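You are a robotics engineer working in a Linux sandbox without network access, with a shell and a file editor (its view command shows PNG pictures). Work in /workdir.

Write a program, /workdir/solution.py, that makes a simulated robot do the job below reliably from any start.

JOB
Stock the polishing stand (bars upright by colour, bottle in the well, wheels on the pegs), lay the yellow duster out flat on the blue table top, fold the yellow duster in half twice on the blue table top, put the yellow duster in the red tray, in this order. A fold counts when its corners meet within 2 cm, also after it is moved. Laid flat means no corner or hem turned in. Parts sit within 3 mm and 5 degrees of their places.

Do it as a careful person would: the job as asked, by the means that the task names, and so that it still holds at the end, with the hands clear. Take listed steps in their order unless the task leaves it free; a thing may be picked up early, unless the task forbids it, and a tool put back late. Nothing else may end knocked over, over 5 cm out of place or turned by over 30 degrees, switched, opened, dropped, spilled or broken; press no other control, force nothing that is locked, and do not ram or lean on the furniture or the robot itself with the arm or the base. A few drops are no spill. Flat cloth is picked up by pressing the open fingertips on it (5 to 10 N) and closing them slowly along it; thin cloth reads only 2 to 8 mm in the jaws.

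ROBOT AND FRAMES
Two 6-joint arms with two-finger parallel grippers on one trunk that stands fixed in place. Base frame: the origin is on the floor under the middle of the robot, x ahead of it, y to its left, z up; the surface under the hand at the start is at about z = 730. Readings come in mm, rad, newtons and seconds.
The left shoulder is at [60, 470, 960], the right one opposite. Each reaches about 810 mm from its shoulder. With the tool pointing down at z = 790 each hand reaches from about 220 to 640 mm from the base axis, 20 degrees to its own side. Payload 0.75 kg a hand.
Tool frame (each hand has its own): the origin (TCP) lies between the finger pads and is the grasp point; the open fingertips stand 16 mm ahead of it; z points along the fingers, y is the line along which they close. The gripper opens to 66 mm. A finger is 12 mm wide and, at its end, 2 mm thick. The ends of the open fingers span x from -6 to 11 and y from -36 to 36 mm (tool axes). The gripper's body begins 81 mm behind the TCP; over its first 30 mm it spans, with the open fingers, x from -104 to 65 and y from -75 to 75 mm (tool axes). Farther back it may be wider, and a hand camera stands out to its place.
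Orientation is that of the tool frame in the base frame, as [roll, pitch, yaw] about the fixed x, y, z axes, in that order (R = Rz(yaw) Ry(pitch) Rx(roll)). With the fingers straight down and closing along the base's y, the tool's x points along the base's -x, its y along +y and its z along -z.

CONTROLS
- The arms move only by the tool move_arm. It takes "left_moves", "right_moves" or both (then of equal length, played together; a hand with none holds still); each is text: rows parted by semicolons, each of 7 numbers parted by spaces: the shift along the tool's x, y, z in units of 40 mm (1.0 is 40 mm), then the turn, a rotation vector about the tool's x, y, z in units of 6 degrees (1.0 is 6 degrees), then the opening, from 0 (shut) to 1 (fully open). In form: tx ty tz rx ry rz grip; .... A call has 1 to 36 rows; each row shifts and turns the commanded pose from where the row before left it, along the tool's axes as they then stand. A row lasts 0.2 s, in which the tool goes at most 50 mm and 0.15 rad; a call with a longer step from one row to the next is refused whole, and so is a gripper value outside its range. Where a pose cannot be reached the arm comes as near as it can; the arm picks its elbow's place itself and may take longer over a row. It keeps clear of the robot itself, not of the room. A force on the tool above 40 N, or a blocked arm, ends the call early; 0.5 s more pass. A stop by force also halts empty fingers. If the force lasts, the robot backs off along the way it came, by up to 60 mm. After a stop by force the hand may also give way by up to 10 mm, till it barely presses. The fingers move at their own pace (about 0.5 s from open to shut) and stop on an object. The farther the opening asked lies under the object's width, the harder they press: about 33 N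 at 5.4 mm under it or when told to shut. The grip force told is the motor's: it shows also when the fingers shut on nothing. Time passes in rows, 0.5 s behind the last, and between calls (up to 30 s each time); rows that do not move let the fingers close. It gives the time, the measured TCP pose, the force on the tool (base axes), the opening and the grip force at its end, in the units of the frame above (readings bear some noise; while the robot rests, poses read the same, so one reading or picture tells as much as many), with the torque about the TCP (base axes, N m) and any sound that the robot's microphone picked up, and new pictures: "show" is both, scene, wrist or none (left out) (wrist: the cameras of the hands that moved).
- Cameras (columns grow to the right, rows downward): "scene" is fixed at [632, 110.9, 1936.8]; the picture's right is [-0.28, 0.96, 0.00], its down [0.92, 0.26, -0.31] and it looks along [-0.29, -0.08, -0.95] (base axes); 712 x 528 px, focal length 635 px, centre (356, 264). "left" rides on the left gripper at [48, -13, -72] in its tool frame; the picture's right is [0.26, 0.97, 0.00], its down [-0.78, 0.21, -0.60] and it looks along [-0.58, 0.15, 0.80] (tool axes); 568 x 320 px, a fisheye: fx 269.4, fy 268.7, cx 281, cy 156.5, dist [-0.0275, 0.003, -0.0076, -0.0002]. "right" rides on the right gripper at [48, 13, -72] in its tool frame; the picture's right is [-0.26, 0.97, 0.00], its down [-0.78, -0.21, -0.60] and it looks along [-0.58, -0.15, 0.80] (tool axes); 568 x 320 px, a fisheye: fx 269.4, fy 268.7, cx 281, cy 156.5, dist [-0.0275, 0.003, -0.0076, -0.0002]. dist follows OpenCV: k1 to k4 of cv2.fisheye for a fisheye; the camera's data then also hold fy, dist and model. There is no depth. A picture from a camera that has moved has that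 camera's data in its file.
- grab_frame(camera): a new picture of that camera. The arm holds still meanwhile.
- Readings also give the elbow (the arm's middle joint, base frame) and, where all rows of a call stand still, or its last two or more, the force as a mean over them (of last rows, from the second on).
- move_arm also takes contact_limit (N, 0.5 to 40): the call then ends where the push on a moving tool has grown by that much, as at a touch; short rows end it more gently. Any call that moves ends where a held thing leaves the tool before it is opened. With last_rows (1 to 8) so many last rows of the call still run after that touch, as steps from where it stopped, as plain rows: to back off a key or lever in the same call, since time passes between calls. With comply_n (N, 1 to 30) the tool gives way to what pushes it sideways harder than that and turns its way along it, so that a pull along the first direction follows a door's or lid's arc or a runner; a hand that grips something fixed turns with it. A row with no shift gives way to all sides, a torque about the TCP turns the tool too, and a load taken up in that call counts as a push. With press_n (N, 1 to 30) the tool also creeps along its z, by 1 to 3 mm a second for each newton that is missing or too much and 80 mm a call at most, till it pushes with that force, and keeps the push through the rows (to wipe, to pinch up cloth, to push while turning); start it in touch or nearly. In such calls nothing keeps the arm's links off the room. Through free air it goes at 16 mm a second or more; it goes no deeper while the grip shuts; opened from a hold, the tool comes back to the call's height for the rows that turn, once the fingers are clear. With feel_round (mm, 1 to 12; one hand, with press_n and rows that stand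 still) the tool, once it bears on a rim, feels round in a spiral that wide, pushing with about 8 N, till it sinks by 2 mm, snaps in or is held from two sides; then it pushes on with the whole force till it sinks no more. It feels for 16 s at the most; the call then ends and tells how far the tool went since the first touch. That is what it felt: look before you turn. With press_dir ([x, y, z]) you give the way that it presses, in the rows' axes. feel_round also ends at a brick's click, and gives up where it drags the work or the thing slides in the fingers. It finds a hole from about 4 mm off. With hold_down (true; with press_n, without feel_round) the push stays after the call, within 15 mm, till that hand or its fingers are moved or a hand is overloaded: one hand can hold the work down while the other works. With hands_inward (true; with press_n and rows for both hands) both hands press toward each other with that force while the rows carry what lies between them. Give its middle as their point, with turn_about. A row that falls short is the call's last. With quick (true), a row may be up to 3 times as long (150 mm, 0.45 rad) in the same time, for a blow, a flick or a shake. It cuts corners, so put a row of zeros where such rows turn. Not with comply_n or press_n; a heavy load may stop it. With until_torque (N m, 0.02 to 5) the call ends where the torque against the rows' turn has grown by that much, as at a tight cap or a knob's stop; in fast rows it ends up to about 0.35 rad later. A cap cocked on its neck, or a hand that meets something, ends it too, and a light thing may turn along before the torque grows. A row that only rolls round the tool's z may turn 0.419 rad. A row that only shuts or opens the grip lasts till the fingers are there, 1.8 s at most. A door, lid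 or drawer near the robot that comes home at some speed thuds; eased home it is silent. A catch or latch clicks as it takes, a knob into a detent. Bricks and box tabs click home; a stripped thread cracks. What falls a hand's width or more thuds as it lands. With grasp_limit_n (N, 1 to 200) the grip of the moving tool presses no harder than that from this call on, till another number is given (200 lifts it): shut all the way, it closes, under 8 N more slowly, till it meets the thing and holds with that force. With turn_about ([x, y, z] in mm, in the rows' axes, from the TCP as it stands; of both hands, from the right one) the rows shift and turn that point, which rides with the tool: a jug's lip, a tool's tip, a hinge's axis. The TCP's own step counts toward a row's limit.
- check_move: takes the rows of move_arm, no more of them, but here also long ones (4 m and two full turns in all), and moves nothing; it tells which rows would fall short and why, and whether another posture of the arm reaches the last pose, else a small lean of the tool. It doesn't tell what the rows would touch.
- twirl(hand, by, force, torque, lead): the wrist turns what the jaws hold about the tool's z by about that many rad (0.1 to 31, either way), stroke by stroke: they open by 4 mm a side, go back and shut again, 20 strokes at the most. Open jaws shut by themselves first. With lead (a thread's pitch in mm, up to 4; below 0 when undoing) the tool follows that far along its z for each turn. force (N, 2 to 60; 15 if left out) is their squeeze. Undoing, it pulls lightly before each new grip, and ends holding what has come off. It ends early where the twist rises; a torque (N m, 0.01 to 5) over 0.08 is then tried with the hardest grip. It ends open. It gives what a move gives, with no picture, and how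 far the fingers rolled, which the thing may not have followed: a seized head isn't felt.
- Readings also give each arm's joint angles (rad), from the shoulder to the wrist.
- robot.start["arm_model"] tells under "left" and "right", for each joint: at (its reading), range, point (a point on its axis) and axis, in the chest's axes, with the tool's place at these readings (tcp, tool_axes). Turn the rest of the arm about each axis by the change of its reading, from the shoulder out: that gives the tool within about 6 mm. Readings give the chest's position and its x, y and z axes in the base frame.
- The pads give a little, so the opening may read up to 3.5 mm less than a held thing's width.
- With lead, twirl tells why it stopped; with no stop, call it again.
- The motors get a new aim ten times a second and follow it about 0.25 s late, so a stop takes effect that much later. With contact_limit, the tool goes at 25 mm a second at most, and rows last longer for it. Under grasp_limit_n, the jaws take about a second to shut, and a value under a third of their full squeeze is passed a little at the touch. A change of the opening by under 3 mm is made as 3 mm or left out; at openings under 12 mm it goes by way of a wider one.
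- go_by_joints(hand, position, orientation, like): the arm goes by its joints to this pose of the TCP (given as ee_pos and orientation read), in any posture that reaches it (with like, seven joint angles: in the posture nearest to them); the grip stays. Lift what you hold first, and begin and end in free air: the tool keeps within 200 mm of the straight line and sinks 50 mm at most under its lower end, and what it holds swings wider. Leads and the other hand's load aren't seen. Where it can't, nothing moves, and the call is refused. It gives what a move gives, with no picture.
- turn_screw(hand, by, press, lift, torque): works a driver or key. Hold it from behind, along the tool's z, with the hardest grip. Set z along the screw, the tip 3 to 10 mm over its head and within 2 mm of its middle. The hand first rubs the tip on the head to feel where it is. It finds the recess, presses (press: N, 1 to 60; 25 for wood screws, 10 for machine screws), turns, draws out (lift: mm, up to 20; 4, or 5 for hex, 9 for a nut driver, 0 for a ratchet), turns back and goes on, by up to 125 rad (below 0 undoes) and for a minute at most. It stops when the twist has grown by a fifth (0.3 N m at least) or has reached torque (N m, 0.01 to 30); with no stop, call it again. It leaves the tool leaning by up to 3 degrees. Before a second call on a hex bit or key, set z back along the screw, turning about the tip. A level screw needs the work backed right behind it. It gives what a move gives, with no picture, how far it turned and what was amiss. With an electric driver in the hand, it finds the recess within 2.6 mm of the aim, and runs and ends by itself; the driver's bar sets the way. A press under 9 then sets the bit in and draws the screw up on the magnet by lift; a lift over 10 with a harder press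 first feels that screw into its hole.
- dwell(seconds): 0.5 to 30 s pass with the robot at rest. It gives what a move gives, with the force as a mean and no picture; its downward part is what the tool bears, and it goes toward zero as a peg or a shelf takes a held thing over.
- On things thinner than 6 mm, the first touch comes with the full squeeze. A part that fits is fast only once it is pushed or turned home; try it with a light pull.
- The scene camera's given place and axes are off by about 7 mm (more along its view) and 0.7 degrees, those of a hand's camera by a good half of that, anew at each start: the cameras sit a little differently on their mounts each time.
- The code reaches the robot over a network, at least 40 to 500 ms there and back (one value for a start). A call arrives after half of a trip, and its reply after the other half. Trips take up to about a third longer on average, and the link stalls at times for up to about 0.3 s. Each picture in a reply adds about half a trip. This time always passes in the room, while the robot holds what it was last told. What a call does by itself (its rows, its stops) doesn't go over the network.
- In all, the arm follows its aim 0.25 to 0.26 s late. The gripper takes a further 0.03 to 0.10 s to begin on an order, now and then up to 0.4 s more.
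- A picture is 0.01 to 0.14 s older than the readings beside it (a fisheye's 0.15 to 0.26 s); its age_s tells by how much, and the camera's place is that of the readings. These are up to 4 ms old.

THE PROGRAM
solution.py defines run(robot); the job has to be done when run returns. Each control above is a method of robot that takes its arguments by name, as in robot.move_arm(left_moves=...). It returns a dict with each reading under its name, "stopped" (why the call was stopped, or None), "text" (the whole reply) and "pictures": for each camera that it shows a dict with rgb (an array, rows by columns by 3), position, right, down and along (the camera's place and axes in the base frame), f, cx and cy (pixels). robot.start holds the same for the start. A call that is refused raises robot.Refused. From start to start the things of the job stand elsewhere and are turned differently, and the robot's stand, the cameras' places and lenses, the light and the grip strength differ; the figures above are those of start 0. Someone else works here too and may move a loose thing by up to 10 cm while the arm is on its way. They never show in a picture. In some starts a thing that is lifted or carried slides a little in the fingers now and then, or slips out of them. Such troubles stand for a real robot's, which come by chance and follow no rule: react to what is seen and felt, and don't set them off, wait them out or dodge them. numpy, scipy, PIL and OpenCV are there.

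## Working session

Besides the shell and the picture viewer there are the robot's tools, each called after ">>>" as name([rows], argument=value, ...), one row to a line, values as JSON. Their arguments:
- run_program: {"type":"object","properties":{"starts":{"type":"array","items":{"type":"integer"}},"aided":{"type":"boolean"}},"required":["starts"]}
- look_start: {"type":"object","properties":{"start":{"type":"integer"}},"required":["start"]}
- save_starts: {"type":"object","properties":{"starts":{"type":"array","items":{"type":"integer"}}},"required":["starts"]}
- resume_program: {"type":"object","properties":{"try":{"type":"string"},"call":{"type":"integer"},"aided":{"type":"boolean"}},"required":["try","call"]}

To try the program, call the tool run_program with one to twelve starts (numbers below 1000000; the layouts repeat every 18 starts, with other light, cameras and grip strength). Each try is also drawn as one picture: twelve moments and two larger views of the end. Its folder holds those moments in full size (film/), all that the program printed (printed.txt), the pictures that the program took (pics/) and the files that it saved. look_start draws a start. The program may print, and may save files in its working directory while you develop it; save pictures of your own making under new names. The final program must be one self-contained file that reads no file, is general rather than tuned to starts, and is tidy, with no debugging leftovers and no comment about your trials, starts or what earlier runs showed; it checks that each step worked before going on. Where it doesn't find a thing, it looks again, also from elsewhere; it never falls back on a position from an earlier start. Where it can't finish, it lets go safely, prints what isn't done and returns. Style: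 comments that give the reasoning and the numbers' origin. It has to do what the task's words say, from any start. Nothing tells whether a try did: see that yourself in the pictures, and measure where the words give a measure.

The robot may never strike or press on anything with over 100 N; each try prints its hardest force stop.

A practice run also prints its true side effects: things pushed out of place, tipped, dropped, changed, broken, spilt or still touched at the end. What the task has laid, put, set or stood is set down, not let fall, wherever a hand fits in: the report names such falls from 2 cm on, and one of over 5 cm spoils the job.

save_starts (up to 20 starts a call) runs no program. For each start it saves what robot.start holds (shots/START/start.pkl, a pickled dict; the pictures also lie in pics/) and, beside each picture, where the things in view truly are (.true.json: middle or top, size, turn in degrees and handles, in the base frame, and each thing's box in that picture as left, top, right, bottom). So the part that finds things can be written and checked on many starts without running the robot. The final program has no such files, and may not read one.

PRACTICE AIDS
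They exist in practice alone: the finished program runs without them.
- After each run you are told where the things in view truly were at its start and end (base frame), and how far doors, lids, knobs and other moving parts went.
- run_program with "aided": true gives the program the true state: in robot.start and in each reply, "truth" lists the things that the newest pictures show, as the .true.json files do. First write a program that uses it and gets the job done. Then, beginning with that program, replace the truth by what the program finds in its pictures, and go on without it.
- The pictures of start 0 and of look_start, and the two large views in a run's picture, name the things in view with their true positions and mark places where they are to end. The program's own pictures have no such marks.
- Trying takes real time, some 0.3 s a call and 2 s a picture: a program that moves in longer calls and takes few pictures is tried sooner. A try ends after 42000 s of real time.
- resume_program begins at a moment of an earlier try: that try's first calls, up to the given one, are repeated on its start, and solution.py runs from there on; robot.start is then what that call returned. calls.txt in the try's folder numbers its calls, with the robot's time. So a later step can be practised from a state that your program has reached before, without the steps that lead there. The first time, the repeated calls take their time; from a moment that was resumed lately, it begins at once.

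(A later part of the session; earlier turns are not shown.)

```bash
cd /workdir && cat dev/folds.py; cat dev/main_g.py dev/main_k5.py; cat dev/fq.sh; cat b.sh
```

```text
def rel(w, tag):
    w.release(); cloth = w.duster(); report(w, tag, cloth); return cloth
def G(**k): globals().update(k)
def peek(w, tag):
    if hasattr(w, 'rig'):
        w.rig.snap(); print('  ', tag, w.rig.s.corners().astype(int).tolist()); return
    if K.get('wrist'): w.look(w.right)
    w.look(); cloth_truth(w, tag); note('jaws', w.left.width, w.right.width)
def survey(w, cloth, tag='', high=110):
    middle, ahead, size = cloth.frame(); a = w.left; ns = []
    for k, (x, y) in enumerate(((45, 15), (45, -20), (45, -55))):
        pose = tips_at(at(middle + x * ahead + y * left_of(ahead), high), angle_of(ahead), -0 * DEG)
        w.fly(a, pose, opening=66) if not k else w.go(a, pose)
        ns.append(w.look(a).number)
    note('SURVEY', tag, ns)
def tc(w, tag):
    w.look(); t = true(w, 'yellow duster')[0]; c = np.array(t['own_corners']) - (0, 0, 730)
    d = norm(c[:, None] - c); 
    note(tag, 'TC', c.astype(int).tolist(), 'top %d' % (t['top_z'] - 730), 'd', np.round([d[0, 2], d[1, 3]]) if d[d > 0].min() > 120 else np.round(np.unique(d[(d > 0) & (d < 120)])[-2:])); return c
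def tug(w, c, k, pull=14, force=3):
    q = c.quad(); arm = w.left
    for end in q[[k, k - 2]]:
        out = unit(end - q.mean(0)); spots = [at(end + (s - 45) * out, 0) for s in np.linspace(0, pull, 5)]
        path = max(([tips_at(spot, bearing(arm, spot), lean * DEG) for spot in spots] for lean in (0, 8, -8, 16, -16, 24, -24, 32, 40)), key=lambda path: min(0.06, *map(arm.room, path)))
        w.touch(arm, path[0], 0, force)
        w.play({arm: [pose.moved(arm.pose.p + arm.slack - path[0].p) for pose in path[1:]]}, pressing=True)
        w.go(arm, arm.pose.raised(30), speed=6); w.let_go(arm); tc(w, 'tugged')
def drag(w, start, vec, force=3, thick=0, span=0):
    arm = w.left; spots = [at(start + s * vec, thick) for s in np.linspace(0, 1, int(norm(vec) / 5) + 1)]
    path = max(([tips_at(spot, bearing(arm, spot), lean * DEG) for spot in spots] for lean in (0, 8, -8, 16, -16, 24, -24, 32, 40)), key=lambda path: min(0.06, *map(arm.room, path)))
    w.touch(arm, path[0], span, force)
    w.play({arm: [pose.moved(arm.pose.p + arm.slack - path[0].p) for pose in path[1:]]}, pressing=True)
    w.go(arm, arm.pose.raised(30), speed=6); w.let_go(arm)
def f1r(w, cloth, over=34., x=322., run=160., up=25., spy=False, low=20):
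    _, ahead, _ = cloth.frame(); corners = cloth.quad()
    right, left = (corners[np.argsort(side * corners @ left_of(ahead))[:2]].mean(0) for side in (1, -1))
    across = unit(left - right); centre, width = cloth.chord((left + right) / 2, across, 24)
    pair = w.best_pair(*[w.pinch_options(arm, centre + (side * (width / 2 - 13) + 2) * across, across, (0,), SPINE_SPAN) for arm, side in zip(w.arms, (1, -1))])
    apart = w.pinch_both(*pair[1:], SPINE_SPAN, together=True) + np.clip(0.7 * (SIDE - width), 0, 6)
    w.raise_ridge(); hang = HALF - 13; end = np.array([x, w.lane[1] + over - HALF]); way = -X; slope = up / apart
    here = (tips(w.left) + tips(w.right)) / 2; start = end - run * way
    w.carry_both([at(here, 70), at(here, hang + 27 + up / 2), at(start, hang + 27 + up / 2), at(start, hang + 6 + up / 2)], apart, 15, slope=slope)
    note('tilts', [np.arccos(-a.pose.R[2, 2]) / DEG for a in w.arms])
    if spy: peek(w, 'hung')
    w.carry_both([at(end - step * way, max(low, height) + up / 2) for step, height in hang * DOUBLE_LAY], apart, 22, slope=slope)
    note('tilts', [np.arccos(-a.pose.R[2, 2]) / DEG for a in w.arms])
    if spy: peek(w, 'down')
    widths = np.array([13.0, 32.0, 50.0])
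    w.play({arm: [arm.pose.moved(np.r_[width / 2 * way, 0]) for width in widths] for arm in w.arms}, dict.fromkeys(w.arms, widths))
    w.play({arm: through([arm.pose, *(levelled(arm.pose, at(tips(arm)[:2] + 28 * way, height + up * (arm is w.left))) for height in (12, 70))], 10) for arm in w.arms})
def rimgrip(w, c, deep=15., pitch=45., gape=40., z=9., zc=27., side=6., spy=False):
    arm = w.left; m, ahead, size = c.frame(); left = left_of(ahead)
    mid, width = c.chord(m, ahead, 40); right = mid + ((c.chord(mid, left, 50)[0] - mid) @ left - c.chord(mid, left, 50)[1] / 2) * left
    hi = cloth_in(c.view, 28.); cm, length = hi.chord(mid + side * ahead, left, 24); end = cm + length / 2 * left
    em, ew = hi.chord(end - 25 * left, ahead, 12); rm, rw = c.chord(right + 30 * left, ahead, 15)
    note('end', end, 'overhang', end[1] - w.lane[1], 'right', right, 'widths', ew, width, rw, 'asides', (em - mid) @ ahead, (rm - mid) @ ahead)
    end = end + ((em - end) @ ahead + side) * ahead
    def P(d, width, h): q = tips_at(at(end - d * left, h), angle_of(ahead), 0, -pitch * DEG); return q.moved(width / 2 * upper_finger(q))
    note('clear', [round(w.obstacles().clearance(q(hand_points(k)))) for q, k in ((P(-12, gape, z), gape), (P(deep, gape, z), gape), (P(deep, 6, zc), 6))], 'room', arm.room(P(deep, gape, z)))
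    w.fly(arm, P(-12, gape, 80), opening=gape); w.go(arm, P(-12, gape, z + 3), P(deep, gape, z), speed=12)
    if spy: w.look(arm)
    widths = closing(gape, 7); w.play({arm: [P(deep, max(k, 6), zc + (z - zc) * max(0, k - 13) / (gape - 13)) for k in widths]}, {arm: widths}); note('flat grip', arm.width, tips(arm) - (0, 0, 730))
    if spy: w.look(arm); peek(w, 'held')
    w.goal = right + ((rm - right) @ ahead + side) * ahead + deep * left; w.left_way = left; w.L = HALF - deep; w.pitch = pitch
def ulay(w, R=128., over=0., low=20., speed=14, spy=False, p1=None, comb=24, cz=15):
    arm = w.left; left = w.left_way; O = w.goal + w.L * left; h = angle_of(left) / DEG - 90; off = tips(arm)[:2] - O; off = off - off @ left * left
    if p1 is None: p1 = max(p for p in range(-20, 46, 3) if arm.room(tips_at(at(w.goal - 25 * left, low), h * DEG, 0, p * DEG)) > 0.02)
    S = lambda a: (at(O + R * np.cos(a * DEG) * left + off * max(0, 1 - a / 70), R * np.sin(a * DEG) + 2.5 + 5 * a / 180), h, 0, np.interp(a, (0, 40, 90, 130, 180), (w.pitch, w.pitch, 0, -p1, -p1)))
    path = gliding(arm, [S(a) for a in (25, 45, 70, 90)], speed); note('room', min(map(arm.room, path)), 'p1', p1); w.bear({arm: path})
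    if spy: peek(w, 'apex')
    path = gliding(arm, [S(115), S(140), S(160), (at(w.goal - over * left, low), h, 0, -p1)], speed); note('room', min(map(arm.room, path)), w.obstacles().clearance(path[-1](hand_points(8))))
    w.bear({arm: path}); note('tips', tips(arm) - at(w.goal, 0))
    if spy: peek(w, 'down')
    upper, widths = upper_finger(arm.pose) if p1 > 3 else np.r_[left, 0], np.array([13.0, 20.0])
    w.play({arm: [arm.pose.moved(upper * width / 2) for width in widths]}, {arm: widths})
    out = np.r_[-left, 0]
    w.go(arm, arm.pose.moved(comb * out - (low - cz) * UP), arm.pose.moved((comb + 4) * out + 50 * UP), speed=10)
def fr(w, c, a={}, b={}, u={}, spy=True, tray=True):
    f1r(w, c, spy=spy, **a); c = rel(w, 'f1'); rimgrip(w, c, spy=spy, **b); ulay(w, spy=spy, **u); c = rel(w, 'f2')
    if tray: w.into_tray(c); c = rel(w, 'tray')
    return c
def edge(c, point, way, half=12):
    m, length = c.chord(point, way, half); return m + length / 2 * way
def rimgrip(w, c, inside=10., pitch=45., gape=40., z=9., zc=27., side=55., spy=False):
    arm = w.left; m, ahead, size = c.frame(); left = left_of(ahead)
    rim = m + (w.lane[1] - m[1]) / left[1] * left
    spot = edge(cloth_in(c.view, 29.), rim, ahead, 8) - side * ahead
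    right = edge(c, edge(c, m - 120 * left, ahead, 15) - side * ahead, -left, 40)
    note('spot', spot, 'right', right, 'overhang', SIDE - 2 - (spot - right) @ left)
    def P(d, width, h): q = tips_at(at(spot + d * left, h), angle_of(ahead), 0, -pitch * DEG); return q.moved(width / 2 * upper_finger(q))
    note('clear', [round(w.obstacles().clearance(q(hand_points(k)))) for q, k in ((P(45, gape, z), gape), (P(inside, gape, z), gape), (P(inside, 6, zc), 6))], 'room', arm.room(P(inside, gape, z)))
    w.fly(arm, P(45, gape, 80), opening=gape); w.go(arm, P(45, gape, z + 3), P(inside + 2, gape, z), speed=12); note('under', tips(arm) - P(inside + 2, gape, z)(PINCH))
    if spy: w.look(arm)
    widths = closing(gape, 7); w.play({arm: [P(inside, max(k, 6), zc + (z - zc) * max(0, k - 13) / (gape - 13)) for k in widths]}, {arm: widths}); note('flat grip', arm.width, tips(arm) - at(spot, 0))
    if spy: w.look(arm); peek(w, 'held')
    deep = SIDE - 2 - (tips(arm)[:2] - right) @ left; note('tips', tips(arm) - (0, 0, 730), 'deep', deep)
    w.goal = right + ((tips(arm)[:2] - spot) @ ahead) * ahead + deep * left; w.left_way = left; w.L = HALF - deep; w.pitch = pitch
def ulay(w, dR=-2., over=4., low=20., speed=14, spy=False, p1=None, comb=24, cz=15, sweep=8.):
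    arm = w.left; left = w.left_way; O = w.goal + w.L * left; h = angle_of(left) / DEG - 90; off = tips(arm)[:2] - O; off = off - off @ left * left; R = w.L + dR; ahead = -left_of(left)
    if p1 is None: p1 = max(p for p in range(-20, 46, 3) if arm.room(tips_at(at(w.goal - 25 * left, low), h * DEG, 0, p * DEG)) > 0.02)
    S = lambda a: (at(O + R * np.cos(a * DEG) * left + off * max(0, 1 - a / 70) + np.interp(a, (90, 150, 180), (0, sweep, sweep)) * ahead, R * np.sin(a * DEG) + 2.5 + 5 * a / 180), h, 0, np.interp(a, (0, 40, 90, 130, 180), (w.pitch, w.pitch, 0, -p1, -p1)))
    path = gliding(arm, [S(a) for a in (25, 45, 70, 90)], speed); note('room', min(map(arm.room, path)), 'p1', p1); w.bear({arm: path})
    if spy: peek(w, 'apex')
    path = gliding(arm, [S(115), S(140), S(160), (at(w.goal - over * left, low), h, 0, -p1)], speed); note('room', min(map(arm.room, path)), w.obstacles().clearance(path[-1](hand_points(8))))
    w.bear({arm: path}); note('tips', tips(arm) - at(w.goal, 0)); w.settle({arm: path[-1]}, 1.5, 2); note('tips', tips(arm) - at(w.goal, 0))
    if spy: w.look(arm); peek(w, 'down')
    upper, widths = upper_finger(arm.pose) if p1 > 3 else np.r_[left, 0], np.array([13.0, 20.0])
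    w.play({arm: [arm.pose.moved(upper * width / 2) for width in widths]}, {arm: widths})
    out = np.r_[-left, 0]
    w.go(arm, arm.pose.moved(comb * out - (low - cz) * UP), arm.pose.moved((comb + 4) * out + 50 * UP), speed=10)
def layers(w):
    """the corners of layers 2-4 less that of layer 1"""
    t = true(w, 'yellow duster')
    if not t or not hasattr(w, 'order'): return ''
    c = np.array(t[0]['own_corners'])[w.order]
    return ' '.join(','.join('%d' % round(x) for x in d) for d in c[1:] - c[0]) + ' top %d' % (t[0]['top_z'] - 730)
def wpeek(w, tag):
    n = w.look(w.left).number; a = w.left
    note('W', tag, n, 'jaws %.1f' % a.width, 'low %.1f' % (a.pose(PINCH + [(0, a.width / 2, 0), (0, -a.width / 2, 0)])[:, 2].min() - 730), layers(w))
_f1 = Folder.fold_first
def _ordered(w, cloth):
    t = true(w, 'yellow duster')
    if t:
        m, a, _ = cloth.frame(); loc = (np.array(t[0]['own_corners'])[:, :2] - m) @ np.array([a, left_of(a)]).T
        w.order = [np.argmax(loc @ s) for s in ((-1, -1), (1, -1), (1, 1), (-1, 1))]
    _f1(w, cloth)
Folder.fold_first = _ordered
def finish(w):
    for k in range(4):
        c = w.duster(14); m, ahead, size = c.frame(); left = left_of(ahead)
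        if size.max() > 180: return
        spot, way, lead = [(m + (size[1] / 2 - 16) * left, -left, 20), (m + (size[1] / 2 - 14) * left + 48 * ahead, -left, 18),
                           (m + 40 * ahead, unit(0.35 * ahead - left), 0), (m, unit(-ahead - left), 0)][k]
        w.unroll(spot, way, lead, TRAY_FLOOR + 4 * LAYER); w.release(); report(w, 'finish%d' % k, w.duster(14))
import resource
PEEK = False
LIMIT = 25 * 60
_next = Spreader.next_move
def _limited(self, cloth, done):
    if time.time() - _STATE['w0'] > LIMIT: raise Failed('time')
    return _next(self, cloth, done)
Spreader.next_move = _limited
K['spy'] = True
def run(robot):
    path = resumed(robot)
    w = restore(Folder, robot, path) if path else Folder(Spy(robot))
    try:
        if not path:
            w.calibrate(); w.find_tray(w.look()); note('STOCKED', see_to_stand(w)); checkpoint(w)
        while not w.fold_and_stow(w.spread()):
            c = w.duster()
            if c.frame()[2].max() < 180:
                if not w.in_tray(c): w.into_tray(c); rel(w, 'into_tray')
                break
        finish(w)
        note('STAND', see_to_stand(w), 'RSS', resource.getrusage(0).ru_maxrss // 1024)
    except Exception:
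        note(traceback.format_exc())
def run(robot):
    w = restore(Folder, robot, resumed(robot))
    try:
        job = queued(); cloth = rel(w, 'start')
        exec(job, globals(), dict(w=w, c=cloth))
    except Exception:
        note(traceback.format_exc()[-260:])
#!/bin/sh
# compact fold log of a run
cd /workdir; for d in runs/$1_start$2*; do echo "## ${d#*start}"; sed -n '/STOCKED\|resumed/,$p' $d/out.txt | grep -E '\] (= |LOST (fold|into)|overhang|grip |laid|W |LAYERS|STOP|STRAY|unroll out)|Error|Refused|Failed' | grep -v 'raise ' | sed -E 's/ [0-9]+s [0-9]+w\]//; s/^\[//; s/, /,/g; s/fold_first/F1/; s/fold_second/F2/; s/into_tray/TR/; s/ fill 0?/ /; s/short /s/; s/\. +/ /g;s/\.\]/]/; s/^[0-9]+ (overhang|grip|laid)/\1/; s/overhang/oh/; s/([0-9]\.[0-9])[0-9]( |$)/\1\2/g; s/ +/ /g; s/\[\[.*\]\] top [0-9]+ //; s/^[0-9]+ LAYERS [a-zA-Z0-9_]+/|/; s/^[0-9]+ W /  /; s/stopped in //' | awk '/^(oh|grip)| = /{printf "%s ", $0; next}{print}'; done
#!/bin/sh
cat dev/exp.py dev/folds.py dev/$1.py > /tmp/main.py && python3 build.py /tmp/main.py
```

```bash
cd /workdir && dev/fq.sh 164 | grep -v finish | cut -c1-200 | head -90; ls sim; wc -l sim/*.py
```

```text
## 126
267 = _ordered GAP [(16,2),(11,10)] [148 296] s9 .997 3 True | 2,-1,16 -5,284,34 -12,277,29 top 41
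oh 23.8 skew 4.3 grip 2.3 depth 16.4 last -2 laid 2.3 [ 1.5 5.9 -7.5]
275 = F2 GAP [19 17] [148 149] s10 .979 2 True | 7,-2,9 3,-17,7 -3,-7,9 top 27
  before 279 jaws 39.6 low 4.6 7,-2,9 3,-17,7 -3,-7,9 top 27
  under 281 jaws 39.6 low 2.9 6,-3,9 2,-18,7 -5,-9,9 top 28
  held 283 jaws 8.1 low 8.2 7,-2,8 1,-17,7 -6,-7,9 top 30
  lifted 285 jaws 6.9 low 66.5 8,-2,5 1,-17,5 -5,-8,6 top 89
  laid 287 jaws 7.6 low 16.8 6,-1,7 0,-15,7 -7,-6,7 top 39
291 = TR GAP [16 16] [147 141] s15 .975 -4 True | 6,0,7 0,-15,6 -6,-5,7 top 35
## 127
317 unroll out of reach
<run_path>.Failed: time
## 128
338 = _ordered GAP [(65,64),(9,8)] [147 291] s12 .973 3 True | 7,3,4 -8,275,15 -72,267,24 top 42
oh 24.2 skew -0.8 grip 7.6 depth 15.9 last 16 laid 7.6 [ 1.2 6.1 -10.3]
346 = F2 GAP [27 24] [151 155] s21 .985 2 False | 7,0,2 14,-19,13 8,-12,11 top 21
  before 351 jaws 39.6 low 4.4 7,0,2 14,-19,13 8,-12,11 top 21
  under 353 jaws 39.6 low 4.5 6,0,2 13,-19,13 7,-12,10 top 20
  held 355 jaws 4.0 low 7.0 7,0,2 16,-10,14 9,-1,14 top 24
  lifted 357 jaws 3.6 low 68.9 6,0,2 16,-9,13 8,-1,13 top 78
  laid 359 jaws 4.0 low 14.5 5,-2,2 15,-3,12 7,5,10 top 31
363 = TR GAP [19 15] [154 150] s13 .988 5 None | 5,-2,2 15,-3,11 7,5,10 top 26
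384 STOP row 1 (left hand): the force on the tool passed its limit a
396 STOP row 2 (left hand): the force on the tool passed its limit a
## 129
356 = _ordered GAP [(109,109),(85,78)] [149 295] s5 1.000 1 True | 0,0,0 87,247,-2 -37,136,31 top 45
oh 23.5 skew 3.9 grip 2.2 depth 17.6 last 38 laid 2.2 [ 0.9 9.2 -8.4]
364 = F2 GAP [(109,109),(85,78)] [148 148] s6 .997 2 True | 0,0,0 87,247,-2 -37,136,31 top 45
  before 368 jaws 40.0 low 4.2 0,0,0 87,247,-2 -37,136,31 top 45
  under 370 jaws 40.0 low 4.6 0,0,0 87,247,-2 -37,136,31 top 45
  held 372 jaws 4.8 low 5.9 0,0,0 87,247,-2 -37,136,31 top 45
  lifted 374 jaws 4.4 low 65.5 0,0,0 87,247,-2 -37,136,31 top 45
  laid 376 jaws 4.4 low 13.0 0,0,0 87,247,-2 -37,136,31 top 45
380 = TR GAP [(109,109),(85,78)] [146 161] s8 .993 1 False | 0,0,0 87,247,-2 -37,136,31 top 45
## 132
274 = _ordered GAP [(10,10),(13,4)] [146 299] s3 1.003 0 True | -2,-3,13 -5,285,24 -15,286,22 top 42
oh 25.8 skew 1.1 grip 2.2 depth 17.9 last 18 laid 2.2 [-0.2 6.9 -7.6]
282 = F2 GAP [12 11] [147 148] s6 .998 0 True | 0,-2,3 -3,-3,6 -8,6,7 top 25
  before 286 jaws 40.0 low 5.0 0,-2,3 -3,-3,6 -8,6,7 top 25
  under 288 jaws 40.0 low 3.5 0,-3,3 -3,-4,6 -7,5,6 top 24
  held 290 jaws 0.0 low 7.1 1,-3,3 -3,-4,6 -7,5,6 top 24
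290 LOST TR ['into_tray','check_hold']
294 = TR GAP [12 11] [147 147] s5 .999 -2 False | 1,-3,3 -3,-4,6 -7,5,6 top 24
  before 299 jaws 40.0 low 3.4 1,-3,3 -3,-4,6 -7,5,6 top 24
  under 301 jaws 40.0 low 4.3 1,-3,3 -3,-4,6 -7,5,6 top 24
  held 303 jaws 0.0 low 7.2 0,-2,3 -3,-3,6 -7,6,6 top 24
303 LOST TR ['into_tray','check_hold']
307 = TR GAP [11 11] [147 147] s5 1.000 -2 False | 0,-2,3 -3,-3,6 -7,6,6 top 24
  before 311 jaws 40.0 low 4.0 0,-2,3 -3,-3,6 -7,6,6 top 24
  under 313 jaws 40.0 low 3.3 0,-2,3 -4,-3,6 -8,6,6 top 24
  held 315 jaws 0.0 low 8.2 0,-2,3 -4,-3,6 -8,6,6 top 24
315 LOST TR ['into_tray','check_hold']
319 = TR GAP [12 11] [147 147] s5 1.000 -4 False | 0,-2,3 -4,-3,6 -8,6,6 top 24
  before 323 jaws 40.0 low 5.2 0,-2,3 -4,-3,6 -8,6,6 top 24
  under 325 jaws 40.0 low 2.7 0,-3,3 -3,-4,6 -7,5,6 top 24
  held 327 jaws 0.0 low 7.9 0,-2,3 -3,-4,6 -7,6,6 top 24
327 LOST TR ['into_tray','check_hold']
331 = TR GAP [11 11] [147 147] s5 1.000 -4 False | 0,-2,3 -3,-4,6 -7,6,6 top 24
  before 337 jaws 40.0 low 4.1 0,-2,3 -3,-4,6 -7,6,6 top 24
  under 339 jaws 40.0 low 3.2 0,-2,3 -3,-4,6 -7,6,6 top 23
  held 341 jaws 0.0 low 7.9 0,-2,3 -4,-3,6 -7,6,6 top 24
## 133
<run_path>.Failed: time
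## 134
323 = _ordered GAP [(33,32),(10,10)] [148 292] s6 .987 1 True | 8,-6,2 1,274,47 -28,260,42 top 53
oh 20.9 skew -2.8 grip 2.3 depth 14.6 last 24 laid 2.3 [ 3.1 9 -6.6]
331 = F2 GAP [22 22] [151 148] s6 .993 -1 True | 8,-6,1 15,-9,3 -4,2,5 top 25
  before 335 jaws 40.0 low 5.1 8,-6,1 15,-9,3 -4,2,5 top 25
  under 337 jaws 40.0 low 3.0 7,-6,1 14,-8,3 -5,3,5 top 26
  held 339 jaws 8.8 low 5.0 8,-6,1 15,-9,3 -2,9,5 top 27
  lifted 341 jaws 8.8 low 68.5 7,-6,1 14,-8,3 -2,11,5 top 86
  laid 343 jaws 8.8 low 11.1 6,-6,2 14,-7,3 -1,17,5 top 27
347 = TR GAP [28 28] [152 148] s8 .996 0 True | 6,-6,1 14,-7,3 -1,17,5 top 26
364 unroll out of reach
## 135
<run_path>.Failed: time
## 137
336 = _ordered GAP [(16,16),(11,8)] [147 309] s14 .993 -2 False | 12,11,0 23,289,34 19,282,27 top 41
<run_path>.Failed: time
## 138
327 = _ordered GAP [(9,8),(10,10)] [148 293] s6 .996 2 True | 0,10,2 2,283,38 -4,278,34 top 43
oh 23.7 skew 3.0 grip 2.5 depth 16.5 last -6 laid 2.5 [ 3.4 5.6 -7.3]
335 = F2 GAP [13 11] [149 150] s4 .999 3 True | 2,3,0 5,-5,10 -1,4,10 top 16
  before 339 jaws 39.5 low 4.2 2,3,0 5,-5,10 -1,4,10 top 16
  under 341 jaws 39.7 low 1.8 3,2,0 6,-5,10 0,4,10 top 21
  held 343 jaws 8.9 low 4.1 3,2,0 5,-4,11 0,13,8 top 20
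  lifted 345 jaws 8.7 low 74.8 2,3,0 4,-4,12 -1,14,7 top 89
  laid 347 jaws 8.7 low 13.9 1,0,1 2,-4,13 1,16,8 top 31
351 = TR GAP [21 20] [147 149] s7 .996 0 True | 1,-1,1 3,-4,13 1,16,8 top 23
MUJOCO_LOG.TXT
a.txt
an.py
b.txt
cl.py
cl_mj.py
e0.py
e1.py
e2.py
e3.py
e4.py
e5.py
err1.txt
err2.txt
j1.log
j1.py
j10.log
j10.py
j11.log
j11.py
j12.py
j13.py
j2.log
j2.py
j3.log
j3.py
j4.log
j4.py
j5.log
j5.py
j5a.log
j6.log
j6.py
j7.log
j7.py
j8.log
j8.py
j9.log
j9.py
q1.py
q2.py
r1.py
r2.py
rig.py
st
sweep.py
   11 sim/an.py
  115 sim/cl.py
   96 sim/cl_mj.py
    5 sim/e0.py
    7 sim/e1.py
    9 sim/e2.py
   10 sim/e3.py
   12 sim/e4.py
    9 sim/e5.py
    3 sim/j1.py
   21 sim/j10.py
   33 sim/j11.py
   14 sim/j12.py
   14 sim/j13.py
    4 sim/j2.py
    8 sim/j3.py
    8 sim/j4.py
   16 sim/j5.py
   19 sim/j6.py
    5 sim/j7.py
    3 sim/j8.py
    3 sim/j9.py
   35 sim/q1.py
   29 sim/q2.py
   25 sim/r1.py
   29 sim/r2.py
   85 sim/rig.py
   25 sim/sweep.py
  653 total
```

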